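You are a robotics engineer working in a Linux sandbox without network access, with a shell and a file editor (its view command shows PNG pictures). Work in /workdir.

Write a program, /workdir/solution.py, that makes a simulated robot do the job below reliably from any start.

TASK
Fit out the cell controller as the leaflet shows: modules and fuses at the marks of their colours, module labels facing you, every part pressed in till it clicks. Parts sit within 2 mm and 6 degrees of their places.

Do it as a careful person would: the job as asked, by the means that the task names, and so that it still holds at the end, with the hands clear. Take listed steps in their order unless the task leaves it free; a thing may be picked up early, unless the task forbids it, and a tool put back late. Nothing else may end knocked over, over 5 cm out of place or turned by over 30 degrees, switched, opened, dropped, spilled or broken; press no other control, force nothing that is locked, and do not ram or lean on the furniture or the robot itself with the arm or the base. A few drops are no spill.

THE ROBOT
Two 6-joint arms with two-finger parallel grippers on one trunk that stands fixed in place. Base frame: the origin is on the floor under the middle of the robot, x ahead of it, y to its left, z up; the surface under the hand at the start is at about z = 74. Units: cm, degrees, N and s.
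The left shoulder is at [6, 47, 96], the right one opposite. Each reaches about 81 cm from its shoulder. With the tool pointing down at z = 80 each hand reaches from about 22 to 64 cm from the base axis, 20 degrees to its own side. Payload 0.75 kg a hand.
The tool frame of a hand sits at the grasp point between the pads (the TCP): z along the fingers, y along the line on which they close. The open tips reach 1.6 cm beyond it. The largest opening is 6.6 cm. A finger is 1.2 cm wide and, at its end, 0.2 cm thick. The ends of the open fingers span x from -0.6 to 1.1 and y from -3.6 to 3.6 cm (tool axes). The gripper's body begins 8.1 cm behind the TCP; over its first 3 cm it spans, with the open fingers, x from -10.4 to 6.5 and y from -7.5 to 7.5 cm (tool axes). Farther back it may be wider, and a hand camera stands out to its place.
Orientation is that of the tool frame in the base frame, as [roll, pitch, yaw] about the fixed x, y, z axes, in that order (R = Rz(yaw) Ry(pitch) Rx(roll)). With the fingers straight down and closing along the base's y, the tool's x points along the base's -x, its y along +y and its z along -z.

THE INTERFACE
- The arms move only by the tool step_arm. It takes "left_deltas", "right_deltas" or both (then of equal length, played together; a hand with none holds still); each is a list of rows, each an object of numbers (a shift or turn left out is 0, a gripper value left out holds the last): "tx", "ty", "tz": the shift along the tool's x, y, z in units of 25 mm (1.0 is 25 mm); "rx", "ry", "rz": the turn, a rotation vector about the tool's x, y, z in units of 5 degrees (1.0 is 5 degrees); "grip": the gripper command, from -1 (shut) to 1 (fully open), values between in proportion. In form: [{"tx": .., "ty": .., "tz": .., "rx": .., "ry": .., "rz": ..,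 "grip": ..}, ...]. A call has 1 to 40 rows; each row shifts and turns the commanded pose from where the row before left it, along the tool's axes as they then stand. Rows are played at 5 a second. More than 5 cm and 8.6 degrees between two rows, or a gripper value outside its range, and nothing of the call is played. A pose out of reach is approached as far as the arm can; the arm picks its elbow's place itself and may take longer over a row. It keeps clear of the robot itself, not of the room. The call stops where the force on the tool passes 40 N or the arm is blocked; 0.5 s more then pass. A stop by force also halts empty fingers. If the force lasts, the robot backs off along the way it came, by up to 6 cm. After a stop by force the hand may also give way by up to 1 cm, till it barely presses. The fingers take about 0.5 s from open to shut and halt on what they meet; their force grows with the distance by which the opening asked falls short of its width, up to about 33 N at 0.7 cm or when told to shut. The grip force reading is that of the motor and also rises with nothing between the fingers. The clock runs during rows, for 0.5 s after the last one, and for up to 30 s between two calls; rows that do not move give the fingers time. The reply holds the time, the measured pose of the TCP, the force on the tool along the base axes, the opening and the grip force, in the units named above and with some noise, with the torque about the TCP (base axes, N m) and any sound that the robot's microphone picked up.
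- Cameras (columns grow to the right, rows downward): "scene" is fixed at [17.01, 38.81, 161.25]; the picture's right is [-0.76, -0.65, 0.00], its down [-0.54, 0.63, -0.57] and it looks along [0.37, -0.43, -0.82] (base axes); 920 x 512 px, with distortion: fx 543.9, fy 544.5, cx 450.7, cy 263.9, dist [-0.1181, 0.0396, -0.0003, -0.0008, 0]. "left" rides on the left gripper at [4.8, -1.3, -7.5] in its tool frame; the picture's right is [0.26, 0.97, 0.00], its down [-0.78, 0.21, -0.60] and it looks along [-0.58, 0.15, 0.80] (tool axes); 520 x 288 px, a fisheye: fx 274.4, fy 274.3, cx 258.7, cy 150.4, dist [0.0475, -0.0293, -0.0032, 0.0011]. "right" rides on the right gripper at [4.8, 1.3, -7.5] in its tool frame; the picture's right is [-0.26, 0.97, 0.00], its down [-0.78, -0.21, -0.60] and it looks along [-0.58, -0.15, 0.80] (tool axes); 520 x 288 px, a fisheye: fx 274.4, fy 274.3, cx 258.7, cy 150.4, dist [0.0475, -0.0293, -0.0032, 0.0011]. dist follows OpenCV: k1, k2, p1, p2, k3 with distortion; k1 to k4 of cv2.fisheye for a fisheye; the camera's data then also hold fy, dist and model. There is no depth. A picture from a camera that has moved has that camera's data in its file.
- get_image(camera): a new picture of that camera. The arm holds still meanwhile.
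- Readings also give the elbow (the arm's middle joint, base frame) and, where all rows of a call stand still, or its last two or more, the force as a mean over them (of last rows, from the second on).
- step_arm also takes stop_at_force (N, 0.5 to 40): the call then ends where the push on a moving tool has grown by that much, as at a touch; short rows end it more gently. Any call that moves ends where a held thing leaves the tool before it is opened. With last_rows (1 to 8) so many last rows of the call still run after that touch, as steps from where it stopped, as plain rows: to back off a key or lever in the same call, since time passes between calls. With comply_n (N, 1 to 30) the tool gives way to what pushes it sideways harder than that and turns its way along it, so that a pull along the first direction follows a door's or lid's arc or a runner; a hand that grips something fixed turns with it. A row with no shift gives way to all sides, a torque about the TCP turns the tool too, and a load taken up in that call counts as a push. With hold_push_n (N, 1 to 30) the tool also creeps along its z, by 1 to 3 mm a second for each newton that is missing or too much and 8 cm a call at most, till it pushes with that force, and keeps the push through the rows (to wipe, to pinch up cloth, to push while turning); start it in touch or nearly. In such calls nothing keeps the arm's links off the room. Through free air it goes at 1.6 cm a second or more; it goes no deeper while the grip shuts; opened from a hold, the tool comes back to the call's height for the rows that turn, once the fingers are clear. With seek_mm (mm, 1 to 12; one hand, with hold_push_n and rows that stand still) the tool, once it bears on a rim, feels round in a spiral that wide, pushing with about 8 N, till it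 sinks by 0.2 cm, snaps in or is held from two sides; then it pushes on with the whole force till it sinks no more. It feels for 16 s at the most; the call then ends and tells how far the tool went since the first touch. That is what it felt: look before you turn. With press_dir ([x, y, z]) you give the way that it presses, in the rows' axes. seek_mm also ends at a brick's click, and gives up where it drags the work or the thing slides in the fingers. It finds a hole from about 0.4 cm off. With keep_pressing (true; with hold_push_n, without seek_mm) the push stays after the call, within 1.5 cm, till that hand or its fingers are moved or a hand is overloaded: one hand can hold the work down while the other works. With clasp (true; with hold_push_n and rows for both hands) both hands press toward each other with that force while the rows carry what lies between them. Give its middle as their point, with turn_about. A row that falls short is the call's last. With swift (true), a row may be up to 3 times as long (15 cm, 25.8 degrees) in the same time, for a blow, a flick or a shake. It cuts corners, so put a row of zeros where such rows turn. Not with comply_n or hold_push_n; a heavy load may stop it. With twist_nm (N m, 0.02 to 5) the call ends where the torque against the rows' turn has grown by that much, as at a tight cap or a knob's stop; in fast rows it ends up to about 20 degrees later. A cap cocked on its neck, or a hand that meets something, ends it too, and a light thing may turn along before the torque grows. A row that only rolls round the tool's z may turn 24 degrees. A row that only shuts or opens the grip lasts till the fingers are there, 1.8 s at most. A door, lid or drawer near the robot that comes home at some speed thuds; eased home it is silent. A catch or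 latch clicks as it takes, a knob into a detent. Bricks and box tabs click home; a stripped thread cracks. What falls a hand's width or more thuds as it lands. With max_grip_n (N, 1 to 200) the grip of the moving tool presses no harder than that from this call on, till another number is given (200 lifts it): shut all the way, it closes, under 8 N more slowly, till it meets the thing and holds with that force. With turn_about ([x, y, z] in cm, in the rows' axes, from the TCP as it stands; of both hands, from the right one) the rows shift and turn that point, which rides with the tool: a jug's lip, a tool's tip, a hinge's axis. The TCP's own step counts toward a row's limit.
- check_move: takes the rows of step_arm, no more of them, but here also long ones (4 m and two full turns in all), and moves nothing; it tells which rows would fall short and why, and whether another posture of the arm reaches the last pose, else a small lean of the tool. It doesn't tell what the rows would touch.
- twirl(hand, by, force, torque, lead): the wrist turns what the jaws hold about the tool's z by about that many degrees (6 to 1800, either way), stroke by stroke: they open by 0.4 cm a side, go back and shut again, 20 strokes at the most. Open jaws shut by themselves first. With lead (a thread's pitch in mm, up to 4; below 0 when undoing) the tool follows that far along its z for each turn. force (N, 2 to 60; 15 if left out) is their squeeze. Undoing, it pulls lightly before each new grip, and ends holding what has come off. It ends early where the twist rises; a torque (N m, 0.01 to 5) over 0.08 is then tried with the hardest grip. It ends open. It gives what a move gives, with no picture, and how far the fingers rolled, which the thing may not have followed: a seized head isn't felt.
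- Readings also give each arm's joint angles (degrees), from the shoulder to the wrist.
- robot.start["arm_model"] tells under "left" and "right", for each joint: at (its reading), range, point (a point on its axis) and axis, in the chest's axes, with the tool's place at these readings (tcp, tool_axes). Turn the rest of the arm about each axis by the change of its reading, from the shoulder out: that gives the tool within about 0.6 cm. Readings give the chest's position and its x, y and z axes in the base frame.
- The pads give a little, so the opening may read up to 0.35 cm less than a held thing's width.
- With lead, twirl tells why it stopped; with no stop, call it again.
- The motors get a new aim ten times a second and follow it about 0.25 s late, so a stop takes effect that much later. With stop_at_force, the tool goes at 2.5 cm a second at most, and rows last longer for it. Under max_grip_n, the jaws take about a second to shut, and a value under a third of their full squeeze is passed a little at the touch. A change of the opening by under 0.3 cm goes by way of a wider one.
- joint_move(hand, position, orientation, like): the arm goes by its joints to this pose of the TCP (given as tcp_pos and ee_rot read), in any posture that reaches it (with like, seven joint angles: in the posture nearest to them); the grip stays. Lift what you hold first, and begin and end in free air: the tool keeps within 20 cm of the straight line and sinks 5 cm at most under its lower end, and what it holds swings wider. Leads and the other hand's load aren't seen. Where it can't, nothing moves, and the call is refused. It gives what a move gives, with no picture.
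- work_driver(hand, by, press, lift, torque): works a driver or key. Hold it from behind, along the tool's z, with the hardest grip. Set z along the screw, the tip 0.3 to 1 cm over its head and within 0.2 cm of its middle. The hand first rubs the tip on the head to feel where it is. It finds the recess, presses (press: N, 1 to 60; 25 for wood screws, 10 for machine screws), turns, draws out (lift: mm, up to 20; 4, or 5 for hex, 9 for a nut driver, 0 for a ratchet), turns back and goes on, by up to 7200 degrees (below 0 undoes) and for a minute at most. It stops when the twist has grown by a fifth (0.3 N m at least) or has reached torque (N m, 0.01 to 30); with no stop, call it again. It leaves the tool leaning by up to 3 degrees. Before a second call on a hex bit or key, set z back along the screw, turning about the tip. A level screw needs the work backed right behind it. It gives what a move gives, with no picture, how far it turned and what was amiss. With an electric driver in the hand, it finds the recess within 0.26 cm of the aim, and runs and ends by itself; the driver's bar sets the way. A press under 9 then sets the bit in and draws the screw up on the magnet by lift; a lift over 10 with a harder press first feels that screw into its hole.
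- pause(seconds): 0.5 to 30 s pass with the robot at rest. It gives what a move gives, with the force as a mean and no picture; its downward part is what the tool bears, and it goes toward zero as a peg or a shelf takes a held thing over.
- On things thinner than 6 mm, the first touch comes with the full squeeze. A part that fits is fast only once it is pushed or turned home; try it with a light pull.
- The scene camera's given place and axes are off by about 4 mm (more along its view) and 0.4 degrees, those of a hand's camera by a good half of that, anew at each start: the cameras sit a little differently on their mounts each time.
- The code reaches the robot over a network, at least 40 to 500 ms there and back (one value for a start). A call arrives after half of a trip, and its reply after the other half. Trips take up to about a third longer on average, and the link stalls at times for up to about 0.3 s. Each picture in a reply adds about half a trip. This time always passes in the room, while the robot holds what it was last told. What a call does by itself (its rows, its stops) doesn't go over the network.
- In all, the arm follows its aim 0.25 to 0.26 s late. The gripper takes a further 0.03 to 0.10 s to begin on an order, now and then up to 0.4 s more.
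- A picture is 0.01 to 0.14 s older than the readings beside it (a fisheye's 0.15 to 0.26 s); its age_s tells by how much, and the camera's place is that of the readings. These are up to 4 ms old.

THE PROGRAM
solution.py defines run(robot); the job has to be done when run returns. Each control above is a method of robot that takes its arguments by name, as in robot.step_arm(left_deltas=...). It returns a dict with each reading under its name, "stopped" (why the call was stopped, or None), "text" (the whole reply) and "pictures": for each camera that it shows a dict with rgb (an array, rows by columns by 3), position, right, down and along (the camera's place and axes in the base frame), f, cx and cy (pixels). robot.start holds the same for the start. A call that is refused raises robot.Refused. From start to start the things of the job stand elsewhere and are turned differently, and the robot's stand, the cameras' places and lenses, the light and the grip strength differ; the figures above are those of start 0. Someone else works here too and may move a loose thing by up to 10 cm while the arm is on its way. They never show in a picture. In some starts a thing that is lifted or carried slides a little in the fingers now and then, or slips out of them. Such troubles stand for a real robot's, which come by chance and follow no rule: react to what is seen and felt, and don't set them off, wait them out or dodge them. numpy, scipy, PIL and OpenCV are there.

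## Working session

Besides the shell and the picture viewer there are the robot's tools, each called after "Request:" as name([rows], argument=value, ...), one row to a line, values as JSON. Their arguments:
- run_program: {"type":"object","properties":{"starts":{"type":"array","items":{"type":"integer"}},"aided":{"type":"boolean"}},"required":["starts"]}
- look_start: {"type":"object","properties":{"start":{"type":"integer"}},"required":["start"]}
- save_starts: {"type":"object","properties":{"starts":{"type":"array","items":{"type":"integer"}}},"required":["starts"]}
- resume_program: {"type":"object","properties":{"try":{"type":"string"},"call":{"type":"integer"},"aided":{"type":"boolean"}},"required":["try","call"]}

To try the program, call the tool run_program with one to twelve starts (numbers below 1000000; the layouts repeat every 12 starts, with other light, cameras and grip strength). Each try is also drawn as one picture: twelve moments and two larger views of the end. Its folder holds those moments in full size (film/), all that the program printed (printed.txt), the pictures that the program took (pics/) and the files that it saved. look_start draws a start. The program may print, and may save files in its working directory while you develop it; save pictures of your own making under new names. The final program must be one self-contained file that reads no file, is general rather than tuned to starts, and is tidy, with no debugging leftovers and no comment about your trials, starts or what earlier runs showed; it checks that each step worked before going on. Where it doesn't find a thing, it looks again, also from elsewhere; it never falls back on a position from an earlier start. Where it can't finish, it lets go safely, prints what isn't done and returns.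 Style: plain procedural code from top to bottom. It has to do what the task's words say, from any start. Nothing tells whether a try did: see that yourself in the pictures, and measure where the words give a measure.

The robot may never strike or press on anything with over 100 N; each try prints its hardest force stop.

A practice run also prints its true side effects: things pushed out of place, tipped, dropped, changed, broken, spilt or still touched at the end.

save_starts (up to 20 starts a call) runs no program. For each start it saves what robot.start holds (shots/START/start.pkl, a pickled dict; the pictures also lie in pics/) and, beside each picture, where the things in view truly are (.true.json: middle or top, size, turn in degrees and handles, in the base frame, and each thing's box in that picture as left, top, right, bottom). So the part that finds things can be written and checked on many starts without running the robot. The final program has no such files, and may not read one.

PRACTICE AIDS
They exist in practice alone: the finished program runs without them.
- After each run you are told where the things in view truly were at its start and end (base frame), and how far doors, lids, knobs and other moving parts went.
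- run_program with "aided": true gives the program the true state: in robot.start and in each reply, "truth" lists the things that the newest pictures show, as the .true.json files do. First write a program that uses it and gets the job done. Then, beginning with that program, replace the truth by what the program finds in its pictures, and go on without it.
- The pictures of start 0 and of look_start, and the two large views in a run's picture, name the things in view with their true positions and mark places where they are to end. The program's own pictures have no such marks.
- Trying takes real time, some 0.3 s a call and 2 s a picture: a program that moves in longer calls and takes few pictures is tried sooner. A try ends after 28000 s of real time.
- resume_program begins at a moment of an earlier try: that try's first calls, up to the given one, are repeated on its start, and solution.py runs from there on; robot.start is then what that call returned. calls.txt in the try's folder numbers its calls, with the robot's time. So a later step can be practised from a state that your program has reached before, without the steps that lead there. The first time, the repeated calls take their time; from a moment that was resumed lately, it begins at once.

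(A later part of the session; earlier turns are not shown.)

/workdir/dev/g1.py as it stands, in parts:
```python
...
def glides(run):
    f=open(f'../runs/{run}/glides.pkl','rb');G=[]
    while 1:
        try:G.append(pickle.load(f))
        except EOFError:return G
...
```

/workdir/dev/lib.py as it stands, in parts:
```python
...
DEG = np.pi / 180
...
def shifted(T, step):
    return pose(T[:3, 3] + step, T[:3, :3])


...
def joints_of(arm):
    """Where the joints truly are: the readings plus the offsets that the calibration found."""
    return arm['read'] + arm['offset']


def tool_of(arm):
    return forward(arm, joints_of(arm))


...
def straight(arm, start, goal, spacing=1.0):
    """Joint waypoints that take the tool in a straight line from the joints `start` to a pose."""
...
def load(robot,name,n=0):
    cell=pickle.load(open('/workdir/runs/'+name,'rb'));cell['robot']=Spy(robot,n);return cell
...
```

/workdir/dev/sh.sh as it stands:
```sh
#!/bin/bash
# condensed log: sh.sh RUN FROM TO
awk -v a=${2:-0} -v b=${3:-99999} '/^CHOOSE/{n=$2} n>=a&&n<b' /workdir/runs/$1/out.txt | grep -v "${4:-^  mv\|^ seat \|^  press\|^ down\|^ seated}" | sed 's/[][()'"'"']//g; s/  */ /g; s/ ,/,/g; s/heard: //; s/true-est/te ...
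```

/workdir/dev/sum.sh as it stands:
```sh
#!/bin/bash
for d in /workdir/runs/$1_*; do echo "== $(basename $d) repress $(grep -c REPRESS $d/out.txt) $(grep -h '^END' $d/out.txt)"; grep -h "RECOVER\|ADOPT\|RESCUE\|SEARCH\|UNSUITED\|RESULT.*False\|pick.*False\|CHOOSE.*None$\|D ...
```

Request:
run_program(starts=[36,37,38,39,40,41,42,43,44,45,46,47], aided=true)

```text
start 36: the program ran to its end; ended at 1379 s after 604 calls; force stops 0; side effects: none; picture: runs/025_start36/film.png
truly, at the start (base frame, cm): power module middle [43.0, 12.4, 77.0], turned -119.0 degrees; terminal plug middle [41.1, -21.5, 75.3], turned -103.0 degrees; network module middle [42.2, 18.8, 77.0], turned -74.0 degrees; input module middle [42.5, 25.5, 77.0], turned -64.0 degrees; terminal plug middle [42.3, -26.0, 75.3], turned -67.0 degrees; drive module middle [52.2, 10.9, 77.0], turned -57.0 degrees; terminal plug middle [46.7, -31.1, 75.3], turned -103.0 degrees; safety module middle [57.9, 18.6, 77.0], turned -106.0 degrees; terminal plug middle [40.4, -36.9, 75.3], turned -53.0 degrees; fibre transceiver middle [66.2, 22.0, 77.0], turned -89.0 degrees; fibre transceiver middle [66.3, 18.0, 77.0], turned -89.0 degrees; relay middle [44.9, -12.9, 76.0], turned -91.0 degrees; relay middle [56.3, -25.5, 76.0], turned -62.0 degrees; relay middle [59.4, -35.6, 76.0], turned -95.0 degrees; plug-in fuse middle [68.8, -22.4, 75.3], turned -101.0 degrees; plug-in fuse middle [53.8, -36.4, 75.3], turned -104.0 degrees
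truly, at the end (base frame, cm): power module middle [58.9, 3.2, 78.4], turned -89.0 degrees; terminal plug middle [59.3, -6.0, 81.9], turned -89.0 degrees; network module middle [58.9, -1.4, 78.4], turned -90.0 degrees; input module middle [58.9, -6.0, 78.4], turned -90.0 degrees; terminal plug middle [59.3, -15.2, 81.9], turned -90.0 degrees; drive module middle [58.9, -10.6, 78.4], turned -90.0 degrees; terminal plug middle [59.3, -10.6, 81.9], turned -90.0 degrees; safety module middle [58.9, -15.2, 78.4], turned -90.0 degrees; terminal plug middle [59.3, 3.2, 81.9], turned -89.0 degrees; fibre transceiver middle [60.6, -1.4, 80.9], turned -90.0 degrees; fibre transceiver middle [58.0, -1.4, 80.9], turned -90.0 degrees; relay middle [51.1, -1.4, 77.6], turned -90.0 degrees; relay middle [51.1, -6.0, 77.6], turned -90.0 degrees; relay middle [51.1, 3.2, 77.6], turned -89.0 degrees; plug-in fuse middle [51.2, -11.2, 76.8], turned -90.0 degrees; plug-in fuse middle [51.2, -15.4, 76.9], turned -89.0 degrees

start 37: the program ran to its end; ended at 1704 s after 739 calls; force stops 0; side effects: none; picture: runs/025_start37/film.png
truly, at the start (base frame, cm): power module middle [37.5, 5.6, 77.0], turned -103.0 degrees; terminal plug middle [44.5, -19.7, 75.3], turned -77.0 degrees; network module middle [43.7, 18.5, 77.0], turned -118.0 degrees; input module middle [50.8, 26.0, 77.0], turned -108.0 degrees; terminal plug middle [59.2, -21.6, 75.3], turned -103.0 degrees; drive module middle [48.7, 10.3, 77.0], turned -74.0 degrees; terminal plug middle [42.2, -33.4, 75.3], turned -84.0 degrees; safety module middle [59.5, 20.4, 77.0], turned -84.0 degrees; terminal plug middle [53.2, -43.3, 75.3], turned -81.0 degrees; fibre transceiver middle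 [67.5, 20.2, 77.0], turned -74.0 degrees; fibre transceiver middle [68.6, 16.3, 77.0], turned -74.0 degrees; relay middle [44.7, -14.5, 76.0], turned -58.0 degrees; relay middle [58.9, -28.7, 76.0], turned -95.0 degrees; relay middle [43.8, -29.2, 76.0], turned -101.0 degrees; plug-in fuse middle [64.9, -25.9, 75.3], turned -93.0 degrees; plug-in fuse middle [59.6, -34.1, 75.3], turned -105.0 degrees
truly, at the end (base frame, cm): power module middle [58.9, 3.2, 78.4], turned -90.0 degrees; terminal plug middle [59.3, -10.6, 81.9], turned -90.0 degrees; network module middle [58.9, -1.4, 78.4], turned -90.0 degrees; input module middle [58.9, -6.0, 78.4], turned -90.0 degrees; terminal plug middle [59.3, -15.2, 81.9], turned -90.0 degrees; drive module middle [58.9, -10.6, 78.4], turned -90.0 degrees; terminal plug middle [59.3, -6.0, 81.9], turned -90.0 degrees; safety module middle [58.9, -15.2, 78.4], turned -90.0 degrees; terminal plug middle [59.3, 3.2, 81.9], turned -90.0 degrees; fibre transceiver middle [60.6, -1.4, 80.9], turned -90.0 degrees; fibre transceiver middle [58.0, -1.4, 80.9], turned -90.0 degrees; relay middle [51.1, -6.0, 77.6], turned -90.0 degrees; relay middle [51.1, -1.4, 77.6], turned -90.0 degrees; relay middle [51.1, 3.2, 77.6], turned -89.0 degrees; plug-in fuse middle [51.1, -11.2, 76.9], turned -90.0 degrees; plug-in fuse middle [51.1, -15.4, 76.9], turned -90.0 degrees

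start 38: the program ran to its end; ended at 1305 s after 584 calls; force stops 0; side effects: none; picture: runs/025_start38/film.png
truly, at the start (base frame, cm): power module middle [44.3, 2.0, 77.0], turned -78.0 degrees; terminal plug middle [55.8, -24.3, 75.3], turned -87.0 degrees; network module middle [50.1, 19.7, 77.0], turned -85.0 degrees; input module middle [52.4, 25.6, 77.0], turned -103.0 degrees; terminal plug middle [40.4, -29.9, 75.3], turned -92.0 degrees; drive module middle [49.6, 10.0, 77.0], turned -113.0 degrees; terminal plug middle [54.8, -39.3, 75.3], turned -75.0 degrees; safety module middle [60.8, 12.5, 77.0], turned -83.0 degrees; terminal plug middle [40.7, -37.0, 75.3], turned -61.0 degrees; fibre transceiver middle [69.7, 21.1, 77.0], turned -86.0 degrees; fibre transceiver middle [70.0, 17.1, 77.0], turned -86.0 degrees; relay middle [45.3, -10.5, 76.0], turned -112.0 degrees; relay middle [44.9, -19.6, 76.0], turned -110.0 degrees; relay middle [61.0, -39.6, 76.0], turned -69.0 degrees; plug-in fuse middle [49.5, -27.8, 75.3], turned -105.0 degrees; plug-in fuse middle [63.4, -23.0, 75.3], turned -99.0 degrees
truly, at the end (base frame, cm): power module middle [58.9, 3.2, 78.4], turned -90.0 degrees; terminal plug middle [59.3, -10.6, 81.9], turned -90.0 degrees; network module middle [58.9, -1.4, 78.4], turned -90.0 degrees; input module middle [58.9, -6.0, 78.4], turned -90.0 degrees; terminal plug middle [59.3, -6.0, 81.9], turned -90.0 degrees; drive module middle [58.9, -10.6, 78.4], turned -90.0 degrees; terminal plug middle [59.3, 3.2, 81.9], turned -90.0 degrees; safety module middle [58.9, -15.2, 78.4], turned -90.0 degrees; terminal plug middle [59.3, -15.2, 81.9], turned -90.0 degrees; fibre transceiver middle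 [60.6, -1.4, 80.9], turned -90.0 degrees; fibre transceiver middle [58.0, -1.4, 80.9], turned -90.0 degrees; relay middle [51.0, 3.2, 77.6], turned -90.0 degrees; relay middle [51.1, -1.4, 77.6], turned -90.0 degrees; relay middle [51.0, -6.0, 77.6], turned -90.0 degrees; plug-in fuse middle [51.1, -11.2, 76.9], turned -90.0 degrees; plug-in fuse middle [51.1, -15.4, 76.9], turned -90.0 degrees

start 39: the program ran to its end; ended at 454 s after 454 calls; force stops 0; side effects: none; picture: runs/025_start39/film.png
truly, at the start (base frame, cm): power module middle [43.0, 8.5, 77.0], turned -122.0 degrees; terminal plug middle [40.5, -22.1, 75.3], turned -52.0 degrees; network module middle [43.0, 18.5, 77.0], turned -107.0 degrees; input module middle [60.5, 28.1, 77.0], turned -88.0 degrees; terminal plug middle [40.0, -15.5, 75.3], turned -126.0 degrees; drive module middle [53.4, 10.4, 77.0], turned -126.0 degrees; terminal plug middle [39.2, -31.5, 75.3], turned -76.0 degrees; safety module middle [64.5, 10.9, 77.0], turned -81.0 degrees; terminal plug middle [52.4, -38.2, 75.3], turned -72.0 degrees; fibre transceiver middle [72.2, 22.0, 77.0], turned -98.0 degrees; fibre transceiver middle [71.6, 18.0, 77.0], turned -98.0 degrees; relay middle [65.5, -12.7, 76.0], turned -84.0 degrees; relay middle [54.4, -27.4, 76.0], turned -76.0 degrees; relay middle [56.6, -33.0, 76.0], turned -83.0 degrees; plug-in fuse middle [59.7, -22.1, 75.3], turned -71.0 degrees; plug-in fuse middle [52.4, -21.7, 75.3], turned -91.0 degrees
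truly, at the end (base frame, cm): power module middle [41.6, 13.3, 75.5], turned -5.0 degrees; terminal plug middle [40.5, -22.1, 75.3], turned -52.0 degrees; network module middle [43.1, 18.6, 77.0], turned -106.0 degrees; input module middle [60.5, 28.1, 77.0], turned -88.0 degrees; terminal plug middle [35.0, -17.6, 75.3], turned -122.0 degrees; drive module middle [53.4, 10.4, 77.0], turned -126.0 degrees; terminal plug middle [39.2, -31.5, 75.3], turned -76.0 degrees; safety module middle [64.5, 10.9, 77.0], turned -81.0 degrees; terminal plug middle [52.4, -38.2, 75.3], turned -72.0 degrees; fibre transceiver middle [72.2, 22.0, 77.0], turned -98.0 degrees; fibre transceiver middle [71.6, 18.0, 77.0], turned -98.0 degrees; relay middle [34.9, -9.0, 76.0], turned -135.0 degrees; relay middle [54.4, -27.4, 76.0], turned -76.0 degrees; relay middle [56.6, -33.0, 76.0], turned -83.0 degrees; plug-in fuse middle [59.7, -22.1, 75.3], turned -71.0 degrees; plug-in fuse middle [52.4, -21.7, 75.3], turned -91.0 degrees
 can; nothing moved
red fuse: row 1 steps farther than a row can; nothing moved
red fuse: row 1 steps farther than a row can; nothing moved
red fuse: row 1 steps farther than a row can; nothing moved
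red fuse: row 1 steps farther than a row can; nothing moved
red fuse: row 1 steps farther than a row can; nothing moved
red fuse: row 1 steps farther than a row can; nothing moved
red fuse: row 1 steps farther than a row can; nothing moved
red fuse: row 1 steps farther than a row can; nothing moved
red fuse: row 1 steps farther than a row can; nothing moved
red fuse: row 1 steps farther than a row can; nothing moved
red fuse: row 1 steps farther than a row can; nothing moved
blue fuse: row 1 steps farther than a row can; nothing moved
blue fuse: row 1 steps farther than a row can; nothing moved
blue fuse: row 1 steps farther than a row can; nothing moved
blue fuse: row 1 steps farther than a row can; nothing moved
blue fuse: row 1 steps farther than a row can; nothing moved
blue fuse: row 1 steps farther than a row can; nothing moved
blue fuse: row 1 steps farther than a row can; nothing moved
blue fuse: row 1 steps farther than a row can; nothing moved
blue fuse: row 1 steps farther than a row can; nothing moved
blue fuse: row 1 steps farther than a row can; nothing moved
blue fuse: row 1 steps farther than a row can; nothing moved
blue fuse: row 1 steps farther than a row can; nothing moved
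blue fuse: row 1 steps farther than a row can; nothing moved
blue fuse: row 1 steps farther than a row can; nothing moved
blue fuse: row 1 steps farther than a row can; nothing moved
blue fuse: row 1 steps farther than a row can; nothing moved
while pressing: row 1 steps farther than a row can; nothing moved
while pressing: row 1 steps farther than a row can; nothing moved
while pressing: row 1 steps farther than a row can; nothing moved
while withdrawing: row 1 steps farther than a row can; nothing moved
while withdrawing: row 1 steps farther than a row can; nothing moved
while withdrawing: row 1 steps farther than a row can; nothing moved
not fitted: power module
not fitted: network module
not fitted: input module
not fitted: drive module
not fitted: safety module
not fitted: rear transceiver
not fitted: front transceiver
not fitted: plug of the power module
not fitted: plug of the input module
not fitted: plug of the drive module
not fitted: plug of the safety module
not fitted: relay 1
not fitted: relay 2
not fitted: relay 3
not fitted: red fuse
not fitted: blue fuse

start 40: the program ran to its end; ended at 1418 s after 604 calls; force stops 0; side effects: none; picture: runs/025_start40/film.png
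truly, at the start (base frame, cm): power module middle [42.1, 14.3, 77.0], turned -82.0 degrees; terminal plug middle [42.6, -21.2, 75.3], turned -81.0 degrees; network module middle [49.1, 23.7, 77.0], turned -74.0 degrees; input module middle [38.9, 24.3, 77.0], turned -60.0 degrees; terminal plug middle [46.9, -26.8, 75.3], turned -73.0 degrees; drive module middle [50.7, 14.0, 77.0], turned -79.0 degrees; terminal plug middle [45.3, -32.5, 75.3], turned -110.0 degrees; safety module middle [63.1, 14.4, 77.0], turned -90.0 degrees; terminal plug middle [44.4, -40.2, 75.3], turned -117.0 degrees; fibre transceiver middle [65.9, 23.6, 77.0], turned -90.0 degrees; fibre transceiver middle [65.9, 19.6, 77.0], turned -90.0 degrees; relay middle [54.6, -22.2, 76.0], turned -57.0 degrees; relay middle [57.3, -28.9, 76.0], turned -87.0 degrees; relay middle [54.5, -37.3, 76.0], turned -114.0 degrees; plug-in fuse middle [63.5, -21.7, 75.3], turned -117.0 degrees; plug-in fuse middle [52.0, -28.7, 75.3], turned -113.0 degrees
truly, at the end (base frame, cm): power module middle [58.9, 3.2, 78.4], turned -89.0 degrees; terminal plug middle [59.3, 3.2, 81.9], turned -89.0 degrees; network module middle [58.9, -1.4, 78.4], turned -90.0 degrees; input module middle [58.9, -6.0, 78.4], turned -90.0 degrees; terminal plug middle [59.3, -15.2, 81.9], turned -90.0 degrees; drive module middle [58.9, -10.6, 78.4], turned -90.0 degrees; terminal plug middle [59.3, -6.0, 81.9], turned -90.0 degrees; safety module middle [58.9, -15.2, 78.4], turned -90.0 degrees; terminal plug middle [59.3, -10.6, 81.9], turned -90.0 degrees; fibre transceiver middle [60.6, -1.4, 80.9], turned -90.0 degrees; fibre transceiver middle [58.0, -1.4, 80.9], turned -90.0 degrees; relay middle [51.1, -6.0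, 77.6], turned -90.0 degrees; relay middle [51.1, -1.4, 77.6], turned -90.0 degrees; relay middle [51.1, 3.2, 77.6], turned -90.0 degrees; plug-in fuse middle [51.1, -11.2, 76.9], turned -90.0 degrees; plug-in fuse middle [51.1, -15.4, 76.9], turned -90.0 degrees

start 41: the program ran to its end; ended at 1485 s after 712 calls; force stops 0; side effects: none; picture: runs/025_start41/film.png
truly, at the start (base frame, cm): power module middle [48.3, 12.5, 77.0], turned -106.0 degrees; terminal plug middle [49.3, -24.0, 75.3], turned -96.0 degrees; network module middle [39.6, 10.4, 77.0], turned -87.0 degrees; input module middle [48.7, 28.6, 77.0], turned -72.0 degrees; terminal plug middle [35.3, -26.1, 75.3], turned -110.0 degrees; drive module middle [55.9, 11.6, 77.0], turned -91.0 degrees; terminal plug middle [51.3, -29.6, 75.3], turned -58.0 degrees; safety module middle [58.3, 24.1, 77.0], turned -64.0 degrees; terminal plug middle [59.9, -37.0, 75.3], turned -67.0 degrees; fibre transceiver middle [66.5, 18.4, 77.0], turned -64.0 degrees; fibre transceiver middle [68.3, 14.8, 77.0], turned -64.0 degrees; relay middle [54.8, -22.8, 76.0], turned -122.0 degrees; relay middle [43.9, -18.3, 76.0], turned -99.0 degrees; relay middle [54.5, -38.5, 76.0], turned -103.0 degrees; plug-in fuse middle [57.3, -29.4, 75.3], turned -82.0 degrees; plug-in fuse middle [64.4, -29.0, 75.3], turned -79.0 degrees
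truly, at the end (base frame, cm): power module middle [58.9, 3.2, 78.4], turned -90.0 degrees; terminal plug middle [59.3, -6.0, 81.9], turned -90.0 degrees; network module middle [58.9, -1.4, 78.4], turned -90.0 degrees; input module middle [58.9, -6.0, 78.4], turned -90.0 degrees; terminal plug middle [59.3, -10.6, 81.9], turned -89.0 degrees; drive module middle [58.9, -10.6, 78.4], turned -90.0 degrees; terminal plug middle [59.3, -15.2, 81.9], turned -90.0 degrees; safety module middle [58.9, -15.2, 78.4], turned -90.0 degrees; terminal plug middle [59.3, 3.2, 81.9], turned -90.0 degrees; fibre transceiver middle [60.6, -1.4, 80.9], turned -90.0 degrees; fibre transceiver middle [58.0, -1.4, 80.9], turned -91.0 degrees; relay middle [51.1, -6.0, 77.6], turned -90.0 degrees; relay middle [51.1, -1.4, 77.6], turned -90.0 degrees; relay middle [51.1, 3.2, 77.6], turned -90.0 degrees; plug-in fuse middle [51.1, -11.2, 76.8], turned -90.0 degrees; plug-in fuse middle [51.2, -15.4, 76.8], turned -90.0 degrees

start 42: the program ran to its end; ended at 1471 s after 639 calls; force stops 0; side effects: none; picture: runs/025_start42/film.png
truly, at the start (base frame, cm): power module middle [36.6, 6.2, 77.0], turned -80.0 degrees; terminal plug middle [41.3, -14.4, 75.3], turned -85.0 degrees; network module middle [53.8, 22.0, 77.0], turned -112.0 degrees; input module middle [41.2, 18.7, 77.0], turned -54.0 degrees; terminal plug middle [42.6, -27.5, 75.3], turned -97.0 degrees; drive module middle [47.3, 11.7, 77.0], turned -106.0 degrees; terminal plug middle [58.3, -29.0, 75.3], turned -78.0 degrees; safety module middle [58.3, 11.6, 77.0], turned -82.0 degrees; terminal plug middle [57.3, -38.3, 75.3], turned -104.0 degrees; fibre transceiver middle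 [68.3, 22.9, 77.0], turned -75.0 degrees; fibre transceiver middle [69.4, 19.0, 77.0], turned -75.0 degrees; relay middle [66.4, -17.8, 76.0], turned -73.0 degrees; relay middle [55.3, -21.3, 76.0], turned -66.0 degrees; relay middle [63.1, -38.9, 76.0], turned -72.0 degrees; plug-in fuse middle [61.0, -23.3, 75.3], turned -112.0 degrees; plug-in fuse middle [65.1, -33.5, 75.3], turned -99.0 degrees
truly, at the end (base frame, cm): power module middle [58.9, 3.2, 78.4], turned -90.0 degrees; terminal plug middle [59.3, -6.0, 81.9], turned -90.0 degrees; network module middle [58.9, -1.4, 78.4], turned -90.0 degrees; input module middle [58.9, -6.0, 78.4], turned -90.0 degrees; terminal plug middle [59.3, -10.6, 81.9], turned -90.0 degrees; drive module middle [58.9, -10.6, 78.4], turned -90.0 degrees; terminal plug middle [59.3, -15.2, 81.9], turned -90.0 degrees; safety module middle [58.9, -15.2, 78.4], turned -90.0 degrees; terminal plug middle [59.3, 3.2, 81.9], turned -90.0 degrees; fibre transceiver middle [60.6, -1.4, 80.9], turned -90.0 degrees; fibre transceiver middle [58.0, -1.4, 80.9], turned -90.0 degrees; relay middle [51.1, 3.2, 77.6], turned -90.0 degrees; relay middle [51.1, -6.0, 77.6], turned -91.0 degrees; relay middle [51.1, -1.4, 77.6], turned -90.0 degrees; plug-in fuse middle [51.1, -11.2, 76.8], turned -90.0 degrees; plug-in fuse middle [51.2, -15.4, 76.9], turned -90.0 degrees

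start 43: the program ran to its end; ended at 1336 s after 662 calls; force stops 0; side effects: none; picture: runs/025_start43/film.png
truly, at the start (base frame, cm): power module middle [43.2, 1.5, 77.0], turned -76.0 degrees; terminal plug middle [48.8, -21.2, 75.3], turned -84.0 degrees; network module middle [52.1, 21.0, 77.0], turned -111.0 degrees; input module middle [37.4, 15.4, 77.0], turned -76.0 degrees; terminal plug middle [49.1, -25.9, 75.3], turned -99.0 degrees; drive module middle [53.8, 13.7, 77.0], turned -109.0 degrees; terminal plug middle [42.6, -33.9, 75.3], turned -58.0 degrees; safety module middle [59.9, 24.0, 77.0], turned -110.0 degrees; terminal plug middle [45.6, -43.2, 75.3], turned -103.0 degrees; fibre transceiver middle [66.1, 17.4, 77.0], turned -85.0 degrees; fibre transceiver middle [66.5, 13.4, 77.0], turned -85.0 degrees; relay middle [43.6, -25.3, 76.0], turned -111.0 degrees; relay middle [55.9, -21.3, 76.0], turned -107.0 degrees; relay middle [58.9, -29.2, 76.0], turned -74.0 degrees; plug-in fuse middle [52.9, -30.6, 75.3], turned -70.0 degrees; plug-in fuse middle [71.3, -32.9, 75.3], turned -101.0 degrees
truly, at the end (base frame, cm): power module middle [58.9, 3.2, 78.4], turned -90.0 degrees; terminal plug middle [59.3, 3.2, 81.9], turned -91.0 degrees; network module middle [58.9, -1.4, 78.4], turned -90.0 degrees; input module middle [58.9, -6.0, 78.4], turned -90.0 degrees; terminal plug middle [59.3, -6.0, 81.9], turned -90.0 degrees; drive module middle [58.9, -10.6, 78.4], turned -90.0 degrees; terminal plug middle [59.3, -10.6, 81.9], turned -90.0 degrees; safety module middle [58.9, -15.2, 78.4], turned -90.0 degrees; terminal plug middle [59.3, -15.2, 81.9], turned -90.0 degrees; fibre transceiver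 middle [60.6, -1.4, 80.9], turned -90.0 degrees; fibre transceiver middle [58.0, -1.4, 80.9], turned -90.0 degrees; relay middle [51.1, 3.2, 77.6], turned -90.0 degrees; relay middle [51.1, -1.4, 77.6], turned -90.0 degrees; relay middle [51.1, -6.0, 77.5], turned -91.0 degrees; plug-in fuse middle [51.1, -11.2, 76.9], turned -90.0 degrees; plug-in fuse middle [51.2, -15.4, 76.8], turned -90.0 degrees

start 44: the program ran to its end; ended at 1737 s after 754 calls; force stops 1, the hardest at 40 N; side effects: none; picture: runs/025_start44/film.png
truly, at the start (base frame, cm): power module middle [40.6, 13.7, 77.0], turned -103.0 degrees; terminal plug middle [40.2, -12.7, 75.3], turned -92.0 degrees; network module middle [48.9, 18.0, 77.0], turned -99.0 degrees; input module middle [46.1, 26.8, 77.0], turned -72.0 degrees; terminal plug middle [39.7, -21.9, 75.3], turned -115.0 degrees; drive module middle [50.7, 12.0, 77.0], turned -81.0 degrees; terminal plug middle [40.4, -34.2, 75.3], turned -62.0 degrees; safety module middle [59.4, 21.7, 77.0], turned -91.0 degrees; terminal plug middle [51.1, -43.8, 75.3], turned -66.0 degrees; fibre transceiver middle [66.2, 20.2, 77.0], turned -88.0 degrees; fibre transceiver middle [66.3, 16.2, 77.0], turned -88.0 degrees; relay middle [55.8, -22.9, 76.0], turned -109.0 degrees; relay middle [62.6, -21.3, 76.0], turned -61.0 degrees; relay middle [68.5, -30.6, 76.0], turned -92.0 degrees; plug-in fuse middle [61.0, -26.4, 75.3], turned -119.0 degrees; plug-in fuse middle [54.2, -33.9, 75.3], turned -72.0 degrees
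truly, at the end (base frame, cm): power module middle [58.9, 3.2, 78.4], turned -90.0 degrees; terminal plug middle [59.3, -10.6, 81.9], turned -91.0 degrees; network module middle [58.9, -1.4, 78.4], turned -90.0 degrees; input module middle [58.9, -6.0, 78.4], turned -90.0 degrees; terminal plug middle [59.3, -6.0, 81.9], turned -90.0 degrees; drive module middle [58.9, -10.6, 78.4], turned -91.0 degrees; terminal plug middle [59.3, -15.2, 81.9], turned -90.0 degrees; safety module middle [58.9, -15.2, 78.4], turned -90.0 degrees; terminal plug middle [59.3, 3.2, 81.9], turned -91.0 degrees; fibre transceiver middle [60.6, -1.4, 80.9], turned -90.0 degrees; fibre transceiver middle [58.0, -1.4, 80.9], turned -89.0 degrees; relay middle [51.1, 3.2, 77.6], turned -90.0 degrees; relay middle [51.1, -6.0, 77.5], turned -90.0 degrees; relay middle [51.1, -1.4, 77.6], turned -90.0 degrees; plug-in fuse middle [51.1, -11.2, 76.9], turned -90.0 degrees; plug-in fuse middle [51.1, -15.4, 76.9], turned -90.0 degrees
power module: the left arm was stopped: stopped in row 13 (left hand): the held thing left the tool; the commanded pose is now the measured one
safety module: the right arm was stopped: stopped in row 6 (right hand): the force on the tool passed its limit at 40 N (the readings are from after the stop); the commanded pose is now the measured one

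start 45: the program ran to its end; ended at 1296 s after 567 calls; force stops 0; side effects: none; picture: runs/025_start45/film.png
truly, at the start (base frame, cm): power module middle [38.2, 6.4, 77.0], turned -98.0 degrees; terminal plug middle [48.9, -25.5, 75.3], turned -94.0 degrees; network module middle [41.4, 21.1, 77.0], turned -58.0 degrees; input module middle [39.7, 12.8, 77.0], turned -91.0 degrees; terminal plug middle [38.1, -21.1, 75.3], turned -111.0 degrees; drive module middle [54.0, 11.5, 77.0], turned -121.0 degrees; terminal plug middle [39.8, -32.9, 75.3], turned -112.0 degrees; safety module middle [57.8, 23.2, 77.0], turned -91.0 degrees; terminal plug middle [43.7, -40.9, 75.3], turned -60.0 degrees; fibre transceiver middle [65.8, 23.6, 77.0], turned -88.0 degrees; fibre transceiver middle [66.0, 19.6, 77.0], turned -88.0 degrees; relay middle [43.9, -23.2, 76.0], turned -103.0 degrees; relay middle [54.3, -24.5, 76.0], turned -69.0 degrees; relay middle [54.9, -31.8, 76.0], turned -96.0 degrees; plug-in fuse middle [63.5, -22.6, 75.3], turned -81.0 degrees; plug-in fuse middle [60.2, -31.9, 75.3], turned -107.0 degrees
truly, at the end (base frame, cm): power module middle [58.9, 3.2, 78.4], turned -90.0 degrees; terminal plug middle [59.3, -10.6, 81.9], turned -91.0 degrees; network module middle [58.9, -1.4, 78.4], turned -90.0 degrees; input module middle [58.9, -6.0, 78.4], turned -90.0 degrees; terminal plug middle [59.3, -6.0, 81.9], turned -90.0 degrees; drive module middle [58.9, -10.6, 78.4], turned -91.0 degrees; terminal plug middle [59.3, 3.2, 81.9], turned -89.0 degrees; safety module middle [58.9, -15.2, 78.4], turned -90.0 degrees; terminal plug middle [59.3, -15.2, 81.9], turned -90.0 degrees; fibre transceiver middle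 [60.6, -1.4, 80.9], turned -90.0 degrees; fibre transceiver middle [58.0, -1.4, 80.9], turned -90.0 degrees; relay middle [51.1, 3.2, 77.6], turned -90.0 degrees; relay middle [51.1, -6.0, 77.6], turned -91.0 degrees; relay middle [51.1, -1.4, 77.6], turned -89.0 degrees; plug-in fuse middle [51.1, -11.2, 76.8], turned -90.0 degrees; plug-in fuse middle [51.1, -15.4, 76.9], turned -90.0 degrees

start 46: the program ran to its end; ended at 1315 s after 625 calls; force stops 0; side effects: none; picture: runs/025_start46/film.png
truly, at the start (base frame, cm): power module middle [39.6, 5.4, 77.0], turned -65.0 degrees; terminal plug middle [55.1, -29.4, 75.3], turned -76.0 degrees; network module middle [47.8, 20.5, 77.0], turned -77.0 degrees; input module middle [40.1, 20.6, 77.0], turned -93.0 degrees; terminal plug middle [41.5, -23.7, 75.3], turned -71.0 degrees; drive module middle [47.4, 10.5, 77.0], turned -79.0 degrees; terminal plug middle [39.3, -32.5, 75.3], turned -91.0 degrees; safety module middle [61.7, 13.6, 77.0], turned -123.0 degrees; terminal plug middle [44.9, -37.0, 75.3], turned -77.0 degrees; fibre transceiver middle [68.8, 24.5, 77.0], turned -91.0 degrees; fibre transceiver middle [68.7, 20.5, 77.0], turned -91.0 degrees; relay middle [45.0, -17.4, 76.0], turned -124.0 degrees; relay middle [58.8, -23.8, 76.0], turned -102.0 degrees; relay middle [58.8, -35.0, 76.0], turned -110.0 degrees; plug-in fuse middle [66.4, -16.9, 75.3], turned -92.0 degrees; plug-in fuse middle [64.9, -26.8, 75.3], turned -122.0 degrees
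truly, at the end (base frame, cm): power module middle [58.9, 3.2, 78.4], turned -90.0 degrees; terminal plug middle [59.3, -10.6, 81.9], turned -90.0 degrees; network module middle [58.9, -1.4, 78.4], turned -90.0 degrees; input module middle [58.9, -6.0, 78.4], turned -90.0 degrees; terminal plug middle [59.3, -15.2, 81.9], turned -90.0 degrees; drive module middle [58.9, -10.6, 78.4], turned -90.0 degrees; terminal plug middle [59.3, -6.0, 81.9], turned -90.0 degrees; safety module middle [58.9, -15.2, 78.4], turned -90.0 degrees; terminal plug middle [59.3, 3.2, 81.9], turned -90.0 degrees; fibre transceiver middle [60.6, -1.4, 80.9], turned -90.0 degrees; fibre transceiver middle [58.0, -1.4, 80.9], turned -90.0 degrees; relay middle [51.1, 3.2, 77.6], turned -90.0 degrees; relay middle [51.1, -6.0, 77.6], turned -90.0 degrees; relay middle [51.1, -1.4, 77.6], turned -90.0 degrees; plug-in fuse middle [51.1, -11.2, 76.9], turned -90.0 degrees; plug-in fuse middle [51.1, -15.4, 76.9], turned -90.0 degrees

start 47: the program ran to its end; ended at 1390 s after 652 calls; force stops 0; side effects: none; picture: runs/025_start47/film.png
truly, at the start (base frame, cm): power module middle [41.6, 12.0, 77.0], turned -113.0 degrees; terminal plug middle [48.6, -22.3, 75.3], turned -79.0 degrees; network module middle [49.0, 21.9, 77.0], turned -82.0 degrees; input module middle [58.6, 25.1, 77.0], turned -72.0 degrees; terminal plug middle [57.7, -32.1, 75.3], turned -76.0 degrees; drive module middle [52.8, 12.8, 77.0], turned -115.0 degrees; terminal plug middle [38.3, -23.3, 75.3], turned -70.0 degrees; safety module middle [58.9, 19.1, 77.0], turned -103.0 degrees; terminal plug middle [49.8, -36.3, 75.3], turned -67.0 degrees; fibre transceiver middle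 [69.9, 23.6, 77.0], turned -116.0 degrees; fibre transceiver middle [68.1, 20.0, 77.0], turned -116.0 degrees; relay middle [65.4, -17.4, 76.0], turned -58.0 degrees; relay middle [57.4, -23.0, 76.0], turned -104.0 degrees; relay middle [56.8, -38.1, 76.0], turned -111.0 degrees; plug-in fuse middle [52.6, -26.4, 75.3], turned -111.0 degrees; plug-in fuse middle [66.2, -22.4, 75.3], turned -102.0 degrees
truly, at the end (base frame, cm): power module middle [58.9, 3.2, 78.4], turned -90.0 degrees; terminal plug middle [59.3, 3.2, 81.9], turned -90.0 degrees; network module middle [58.9, -1.4, 78.4], turned -90.0 degrees; input module middle [58.9, -6.0, 78.4], turned -90.0 degrees; terminal plug middle [59.3, -15.2, 81.9], turned -90.0 degrees; drive module middle [58.9, -10.6, 78.4], turned -90.0 degrees; terminal plug middle [59.3, -10.6, 81.9], turned -90.0 degrees; safety module middle [58.9, -15.2, 78.4], turned -90.0 degrees; terminal plug middle [59.3, -6.0, 81.9], turned -90.0 degrees; fibre transceiver middle [60.6, -1.4, 80.9], turned -91.0 degrees; fibre transceiver middle [58.0, -1.4, 80.9], turned -90.0 degrees; relay middle [51.1, 3.2, 77.6], turned -90.0 degrees; relay middle [51.1, -6.0, 77.6], turned -90.0 degrees; relay middle [51.1, -1.4, 77.6], turned -90.0 degrees; plug-in fuse middle [51.2, -11.2, 76.9], turned -90.0 degrees; plug-in fuse middle [51.1, -15.4, 76.9], turned -90.0 degrees
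```

```bash
cd /workdir; W=70 dev/sum.sh 025 | cut -c1-900; head -c 1500 runs/025_start39/printed.txt; dev/sh.sh 025_start39 0 160 | head -50
```

```text
== 025_start36 repress 11 END 604 1379.1 [] 0
 pick 433 False 4.78 False| pick 463 False 4.69 False|
== 025_start37 repress 20 END 739 1703.7 [] 0
 pick 191 False 5.95 False|SEARCH 205 input 18 False 34.87, -2.66, 73.92, -0., 0., 1., 0.91| pick 559 False 4.7 False| pick 561 False 4.7 False|SEARCH 574 plug 19 False 59.4, -21.36, 73.92, 0., 0., 1., 0.8|SEARCH 589 relay 16 False 43.84, -29.1, 73.95, -0., 0., 1., 0.97, 59.0|
== 025_start38 repress 11 END 584 1304.5 [] 0

== 025_start39 repress 0 END 131 330.3 ['power module', 'network module', 'input module', 'drive module', 'safety module', 'rear transceiver', 'front transceiver', 'plug of the power module', 'plug of the input module', 'plug of the drive module', 'plug of the safety module', 'relay 1', 'relay 2', 'relay 3', 'red fuse', 'blue fuse'] 0
RECOVER 107|SEARCH 121 power 19 False 44.68, 13.43, 75.5, -0., -1., -0., 0.78|RECOVER 131|RECOVER 131|RECOVER 131|RECOVER 131|RECOVER 131|RECOVER 131|RECOVER 131|RECOVER 131|RECOVER 131|RECOVER 131|RECOVER 131|RECOVER 131|RECOVER 131|RECOVER 131|RECOVER 131|RECOVER 131|RECOVER 131|RECOVER 131|RECOVER 131|RECOVER 131|RECOVER 131|RECOVER 131|RECOVER 131|RECOVER 131|RECOVER 131|RECOVER 131|RECOVER 131|RECOVER 131|RECOVER 131|RECOVER 131|RECOVER 131|RECOVER 131|RECOVER 131|RECOVER 131|RECOVER 131|RECOVER 131|RECOVER 131|RECOVER 131|RECOVER 131|RECOVER 131|RECOVER 131|RECOVER 131|RECOVER 131|RECOVER 131|RECOVER 131|RECOVER 131|RECOVER 131|RECOVER 131|RECOVER 131|RECOVER 131|RECOVER 131|RECOVER 131|RECOVER 131|RECOVER 131|RECOVER 131|RECOVER 131|RECOVER 131|RECOVER 131|RECOVER 131|RECOVER 131|RECOVER 131|RECOVER 131|RECOVER 131|RECOVER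 131|RECOVER 131|RECOVER 131|RECOVER 131|RECOVER 131|RECOVE
== 025_start40 repress 10 END 604 1418.3 [] 0

== 025_start41 repress 18 END 712 1485.2 [] 0
 pick 410 False 4.72 False| UNSUITED|RESULT relay 1 False snap 0|SEARCH 602 relay 15 False 43.47, -18.66, 73.98, 0., -0., 1., 0.97, 54.| pick 604 False 5.7 False|
== 025_start42 repress 17 END 639 1470.7 [] 0

== 025_start43 repress 17 END 662 1336.3 [] 0
 pick 448 False 4.68 False|
== 025_start44 repress 13 END 754 1736.6 [] 0
RECOVER 93|SEARCH 109 power 23 False 41.72, 1.72, 75.29, -0., 1., -0., 0.91| pick 251 False 6.02 False|RECOVER 324| pick 335 False 5.95 False|SEARCH 348 safety 18 False 34.16, -4.06, 76.59, -1., 0., -0., 0.93| pick 521 False 4.71 False|
== 025_start45 repress 9 END 567 1295.8 [] 0

== 025_start46 repress 11 END 625 1314.7 [] 0
 pick 601 False 4.36 False| pick 603 False 4.36 False|
== 025_start47 repress 11 END 652 1390.2 [] 0
 pick 231 False 6.02 False| pick 307 False 4.45 False| pick 358 False 4.38 False| pick 455 False 4.8 False| pick 457 False 4.8 False|
power module: the left arm was stopped: stopped in row 11 (left hand): the held thing left the tool; the commanded pose is now the measured one
power module: the left arm was stopped: stopped in row 1 (left hand): the held thing left the tool; the commanded pose is now the measured one
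power module: row 1 steps farther than a row can; nothing moved
power module: row 1 steps farther than a row can; nothing moved
power module: row 1 steps farther than a row can; nothing moved
power module: row 1 steps farther than a row can; nothing moved
power module: row 1 steps farther than a row can; nothing moved
power module: row 1 steps farther than a row can; nothing moved
power module: row 1 steps farther than a row can; nothing moved
power module: row 1 steps farther than a row can; nothing moved
power module: row 1 steps farther than a row can; nothing moved
power module: row 1 steps farther than a row can; nothing moved
power module: row 1 steps farther than a row can; nothing moved
power module: row 1 steps farther than a row can; nothing moved
power module: row 1 steps farther than a row can; nothing moved
network module: row 1 steps farther than a row can; nothing moved
network module: row 1 steps farther than a row can; nothing moved
network module: row 1 steps farther than a row can; nothing moved
network module: row 1 steps farther than a row can; nothing moved
network module: row 1 steps farther than a row can; nothing moved
network module: row 1 steps farther than a row can;STOCK 83 58 55.8 -5.9 74.01 0.33, -0.42, 0.18, -0.81, -0.84, 0.43, 1.36, 0.18, -0.13, -3.47, -1.75, -5.03 blue 52.8 -21.4 2 q0.97 n35; drive 53.7 10.5 -35 q0.95 n73; driv
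CHOOSE 83 201.9 16:44 power module 0.1 relay, right, False, 40, 2.14, 1., 1., 0., 0., 2.6, 65.79, -12.6, 74., 34.82, -9.03, 74.01, 7.4
 spot 85 True 65.92 -12.53 73.98 6.3 0.0
 pick 89 True 2.07 -0.11 0. 2.53
 hold 91 0.88 73 -0.76 0.25 0.37 -0.22 0.13 -0.29 te -3.23 -0.78 -0.76 tilt 2/1
CHOOSE 96 232.8 16:45 power module 0.1 power, left, True, 55, 2.98, 1., 1., 0., 0., 4.8, 43.29, 8.6, 74.02, 59.26, 3.32, 75.36, 2.9
 spot 99 True 43.3 8.67 73.95 -31.0 0.1
 pick 106 True 2.95 0.04 -0. 4.91
 # 107 stopped in row 11 left hand: the held thing left the tool; the commanded pose is now the measured one
RECOVER 107
 examine 121 True 8 guess 41.67 13.72 75.46 28.0 0.97 41.68, 13.67, 75.5, -0., -1., -0., 38.0, 0.78, np.False_, te -2.76 0.3 0.04 tilt 90/90
SEARCH 121 power 19 False 44.68, 13.43, 75.5, -0., -1., -0., 0.78
CHOOSE 121 299.5 16:46 power module 0.4 power, left, False, 50, 5.57, 0.3, 0.51, 0., 0., 4.8, 44.68, 13.43, 75.5, 36.71, 8.99, 74.01, 15.2
 spot 123 True 44.75 13.58 75.47 85.5 0.1
 pick 130 True 0.0 -0. -0.2 4.72
 # 131 stopped in row 1 left hand: the held thing left the tool; the commanded pose is now the measured one
RECOVER 131
RECOVER 131
RECOVER 131
RECOVER 131
RECOVER 131
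RECOVER 131
RECOVER 131
RECOVER 131
RECOVER 131
RECOVER 131
RECOVER 131
RECOVER 131
RECOVER 131
RECOVER 131
RECOVER 131
RECOVER 131
RECOVER 131
RECOVER 131
RECOVER 131
RECOVER 131
RECOVER 131
RECOVER 131
RECOVER 131
RECOVER 131
RECOVER 131
RECOVER 131
RECOVER 131
RECOVER 131
RECOVER 131
RECOVER 131
RECOVER 131
RECOVER 131
RECOVER 131
RECOVER 131
```

```bash
cd /workdir/dev; tail -n 5 ../runs/025_start39/calls.txt | cut -c1-200; sed -n '128,136p' ../runs/025_start39/calls.txt | cut -c1-250; cat > t.py <<'EOF'
from lib import *
cell=pickle.load(open('/workdir/runs/025_start39/stop131.pkl','rb'))
arm=cell['out'];print(arm['side'],arm['read']/DEG,arm['command']/DEG,arm['sag']/DEG,arm['low']/DEG,arm['high']/DEG,arm['opening'],arm['offset']/DEG)
print(tool_of(arm))
g=shifted(tool_of(arm),5*Z);print(straight(arm,joints_of(arm),g,.7)/DEG)
G=[]
f=open('/workdir/runs/025_start39/glides.pkl','rb')
try:
    while 1: G.append(pickle.load(f))
except EOFError: pass
for r in G[-4:]: print(r['n'],r['start']/DEG,r['goal']/DEG,r['c']/DEG,r['end']/DEG)
EOF
python3 t.py
```

```text
127 322.9 s step_arm
128 324.5 s step_arm
129 326.4 s step_arm
130 328.9 s step_arm
131 330.3 s step_arm
128 324.5 s step_arm
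129 326.4 s step_arm
130 328.9 s step_arm
131 330.3 s step_arm
left [-60.8   32.57 116.4   94.79  39.95 221.13] [-60.8   32.57 116.4   94.79  39.95 221.13] [-0.18  1.08  0.47 -0.07 -0.   -0.51] [-175. -104.    2. -175. -105. -175.] [175.  70. 178. 175. 126. 175.] 0.0 [ 0.33 -0.42  0.18 -0.81 -0.84  0.43]
[[-0.64  0.09  0.76 39.3 ]
 [ 0.05  1.   -0.07 13.7 ]
 [-0.77 -0.01 -0.64 79.8 ]
 [ 0.    0.    0.    1.  ]]
[[-60.48  31.12 116.71  92.86  39.05 223.  ]
 [-60.48  30.1  116.81  91.72  39.02 224.46]
 [-60.48  29.09 116.88  90.56  39.   225.95]
 [-60.48  28.08 116.93  89.39  39.   227.46]
 [-60.48  27.09 116.96  88.2   39.02 229.  ]
 [-60.48  26.12 116.96  86.99  39.06 230.55]
 [-60.48  25.15 116.93  85.77  39.12 232.12]
 [-60.48  24.2  116.88  84.54  39.21 233.71]]
125 [ -60.73   33.43  116.4    96.16   40.88 -140.92] [ -60.65   33.67  116.37   95.52   40.39 -139.79] [ -60.05   33.37  116.27   95.63   40.23 -139.4 ] [ -60.54   33.71  116.7    95.9    40.27 -140.41]
126 [ -60.54   33.71  116.7    95.9    40.27 -140.41] [ -60.65   38.43  115.38  100.02   40.85 -145.64] [ -60.12   38.1   114.66  100.3    41.02 -145.53] [ -60.43   38.56  115.51   99.82   41.05 -145.69]
127 [ -60.43   38.56  115.51   99.82   41.05 -145.69] [ -60.65   38.43  115.38  100.02   40.85 -145.64] [ -60.82   36.3   114.66  100.3    40.72 -145.53] [ -60.64   38.22  115.38  100.21   40.92 -146.05]
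129 [ -60.71   38.13  115.34  100.05   40.77 -145.96] [ -60.71   33.03  116.35   95.16   40.29 -139.6 ] [ -60.89   31.06  116.13   95.08   40.14 -138.85] [ -60.79   32.64  116.41   95.17   39.93 -139.33]
```

```bash
cd /workdir; for s in 36 37 41 43 44 46 47; do echo == $s; grep -B2 -A1 "pick.*False" runs/025_start$s/out.txt | grep -v "^--" | sed 's/[][()'"'"']//g; s/  */ /g; s/ ,/,/g' | cut -c1-150; done
```

```text
== 36
CHOOSE 431 982.2 16:55 plug of the drive module 0.1 plug, right, True, 25, 1.74, 1., 1., 0., 0., 1.95, 47.01, -31.11, 74.09, 59.79, -10.56, 80.61, 0.8
 spot 433 False 47.01 -31.11 74.09 -13.0 0.4
 pick 433 False 4.78 False
CHOOSE 433 985.5 16:55 plug of the drive module 0.1 plug, right, True, 25, 1.74, 1., 1., 0., 0., 1.95, 47.05, -31.06, 74.09, 59.79, -10.56, 80.61, 0.8
CHOOSE 461 1041.7 16:55 plug of the safety module 0.0 plug, right, True, 15, 1.74, 1., 1., 0., 0., 1.95, 42.69, -25.99, 74.13, 59.79, -15.16, 80.61, 0
 spot 463 False 42.69 -25.99 74.13 22.5 0.2
 pick 463 False 4.69 False
CHOOSE 463 1044.5 16:55 plug of the safety module 0.0 plug, right, True, 15, 1.74, 1., 1., 0., 0., 1.95, 42.67, -25.93, 74.06, 59.79, -15.16, 80.61, 0
== 37
CHOOSE 188 428.3 16:48 input module 0.4 input, right, True, 35, 2.98, 1., 0.3, 0., 0., 5.4, 34.84, -2.79, 73.92, 59.02, -5.77, 75.27, 3.3
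 spot 191 False 34.84 -2.79 73.92 -45.0 0.4
 pick 191 False 5.95 False
 examine 205 True 8 guess 34.91 -2.67 76.9 34.5 0.94 34.87, -2.66, 76.93, -0., 0., 1., 40.0, 0.91, np.False_, true-est -0.71 -2.42 0.71 tilt 0/0
CHOOSE 557 1260.3 16:57 plug of the safety module 0.2 plug, right, True, 15, 1.74, 0.45, 1., 0., 0., 1.95, 59.41, -21.37, 73.92, 59.45, -14.97, 80.54,
 spot 559 False 59.41 -21.37 73.92 -13.5 0.2
 pick 559 False 4.7 False
CHOOSE 559 1262.9 16:57 plug of the safety module 0.2 plug, right, True, 15, 1.74, 0.45, 1., 0., 0., 1.95, 59.36, -21.36, 73.98, 59.45, -14.97, 80.54,
 spot 561 False 59.36 -21.36 73.98 -13.0 0.2
 pick 561 False 4.7 False
 examine 574 True 8 guess 59.41 -21.36 75.05 10.8 0.72 59.4, -21.36, 75.16, 0., 0., 1., 13.3, 0.8, np.False_, true-est -2.02 -2.38 1.41 tilt 0/0
== 41
CHOOSE 407 844.6 16:53 plug of the power module 0.4 plug, left, True, 45, 1.74, 1., 1., 0., 0., 1.95, 38.16, -3.32, 73.98, 58.96, 2.72, 80.6, 1.6
 spot 410 False 38.16 -3.32 73.98 0.0 0.2
 pick 410 False 4.72 False
CHOOSE 410 856.0 16:53 plug of the power module 0.4 plug, left, True, 45, 1.74, 1., 1., 0., 0., 1.95, 38.13, -3.3, 74.1, 58.96, 2.72, 80.6, 1.6
CHOOSE 602 1251.2 16:58 relay 1 0.2 relay, right, True, 40, 2.71, 1., 0.7, 0., 0., 2.6, 43.47, -18.66, 73.98, 50.74, 2.79, 75.58, 3.1
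 spot 604 False 43.47 -18.66 73.98 -7.6 0.2
 pick 604 False 5.7 False
CHOOSE 604 1265.4 16:59 relay 1 0.2 relay, right, True, 40, 2.71, 1., 0.7, 0., 0., 2.6, 35.92, -11.72, 73.98, 50.74, 2.79, 75.58, 3.1
== 43
CHOOSE 445 889.0 16:54 plug of the input module 0.1 plug, right, True, 30, 1.74, 1., 1., 0., 0., 1.95, 48.53, -25.5, 74.43, 58.76, -5.85, 81.01, 1.1
 spot 448 False 48.53 -25.5 74.43 -9.2 0.2
 pick 448 False 4.68 False
CHOOSE 448 901.1 16:54 plug of the input module 0.1 plug, right, True, 30, 1.74, 1., 1., 0., 0., 1.95, 48.61, -25.76, 74.46, 58.76, -5.85, 81.01, 1.2
== 44
CHOOSE 248 562.5 16:49 drive module 0.5 drive, left, False, 0, 2.98, 1., 1., 0., 0., 4.8, 51.05, 12.71, 73.76, 34.89, -2.45, 73.8, 8.9
 spot 251 False 51.05 12.71 73.76 9.7 0.5
 pick 251 False 6.02 False
CHOOSE 251 572.3 16:49 drive module 0.5 drive, left, False, 0, 2.98, 1., 1., 0., 0., 4.8, 50.88, 13.31, 73.71, 34.89, -2.45, 73.8, 8.9
 # 334 stops so far: 1, the hardest at 40 N
 spot 335 False 35.65 -6. 73.8 -45.0 0.1
 pick 335 False 5.95 False
 # 336 stops so far: 1, the hardest at 40 N
 # 520 stops so far: 1, the hardest at 40 N
 spot 521 False 37.17 -5.41 73.8 0.0 0.3
 pick 521 False 4.71 False
CHOOSE 521 1215.0 16:57 plug of the power module 0.3 plug, left, True, 40, 1.74, 1., 1., 0., 0., 1.95, 37.17, -5.38, 73.9, 59.76, 3.98, 80.42, 1.5
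== 46
CHOOSE 599 1263.7 16:57 blue fuse 0.0 blue, right, True, 25, 1.43, 1., 1., 0., 0., 1.95, 65.3, -26.27, 74.1, 51.24, -14.9, 75.68, 0.5
 spot 601 False 65.3 -26.27 74.1 -30.7 0.1
 pick 601 False 4.36 False
CHOOSE 601 1267.2 16:57 blue fuse 0.0 blue, right, True, 10, 1.43, 1., 1., 0., 0., 1.95, 61.1, -23.71, 74.1, 51.24, -14.9, 75.68, 0.1
 spot 603 False 61.1 -23.71 74.1 -30.9 0.1
 pick 603 False 4.36 False
CHOOSE 603 1269.4 16:57 blue fuse 0.0 blue, right, True, 10, 1.43, 1., 1., 0., 0., 1.95, 58.55, -22.21, 74.14, 51.24, -14.9, 75.68, 0.1
== 47
CHOOSE 228 488.2 16:49 drive module 0.5 drive, left, False, 0, 2.98, 1., 1., 0., 0., 4.8, 52.8, 13.23, 73.94, 34.46, 3.23, 73.96, 8.7
 spot 231 False 52.8 13.23 73.94 -24.2 0.4
 pick 231 False 6.02 False
CHOOSE 231 497.6 16:49 drive module 0.4 drive, left, False, 0, 2.98, 1., 1., 0., 0., 4.8, 52.81, 13.24, 73.91, 34.46, 3.23, 73.96, 8.7
CHOOSE 304 655.1 16:51 rear transceiver 0.1 fibre, left, False, 30, 1.4, 1., 1., 0., 0., 4.3, 69.91, 24., 74.47, 40.56, -8.73, 73.96, 13.6
 spot 307 False 69.91 24. 74.47 -26.1 0.1
 pick 307 False 4.45 False
CHOOSE 307 663.7 16:51 rear transceiver 0.1 fibre, left, False, 30, 1.4, 1., 1., 0., 0., 4.3, 69.7, 24.2, 74.42, 40.56, -8.73, 73.96, 13.6
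CHOOSE 355 760.3 16:52 front transceiver 0.0 fibre, left, True, 60, 1.4, 1., 1., 0., 0., 4.3, 67.9, 20.66, 74.28, 58.11, -0.99, 80.23, 7.6
 spot 358 True 67.98 20.51 74.34 -23.2 0.0
 pick 358 False 4.38 False
CHOOSE 358 770.4 16:52 front transceiver 0.1 fibre, left, False, 30, 1.4, 1., 1., 0., 0., 4.3, 67.98, 20.51, 74.34, 40.56, -8.73, 73.96, 10.7
CHOOSE 452 962.3 16:54 plug of the input module 0.1 plug, right, True, 40, 1.74, 1., 1., 0., 0., 1.95, 38.71, -23.05, 73.97, 59.45, -5.58, 80.58, 1.4
 spot 455 False 38.71 -23.05 73.97 20.8 0.2
 pick 455 False 4.8 False
CHOOSE 455 971.7 16:54 plug of the input module 0.1 plug, right, True, 45, 1.74, 1., 1., 0., 0., 1.95, 41.16, -18.43, 74.07, 59.45, -5.58, 80.58, 1.6
 spot 457 False 41.16 -18.43 74.07 23.4 0.1
 pick 457 False 4.8 False
CHOOSE 457 973.9 16:54 plug of the input module 0.1 plug, right, True, 45, 1.74, 1., 1., 0., 0., 1.95, 50.27, -36.02, 73.97, 59.45, -5.58, 80.58, 1.7
```

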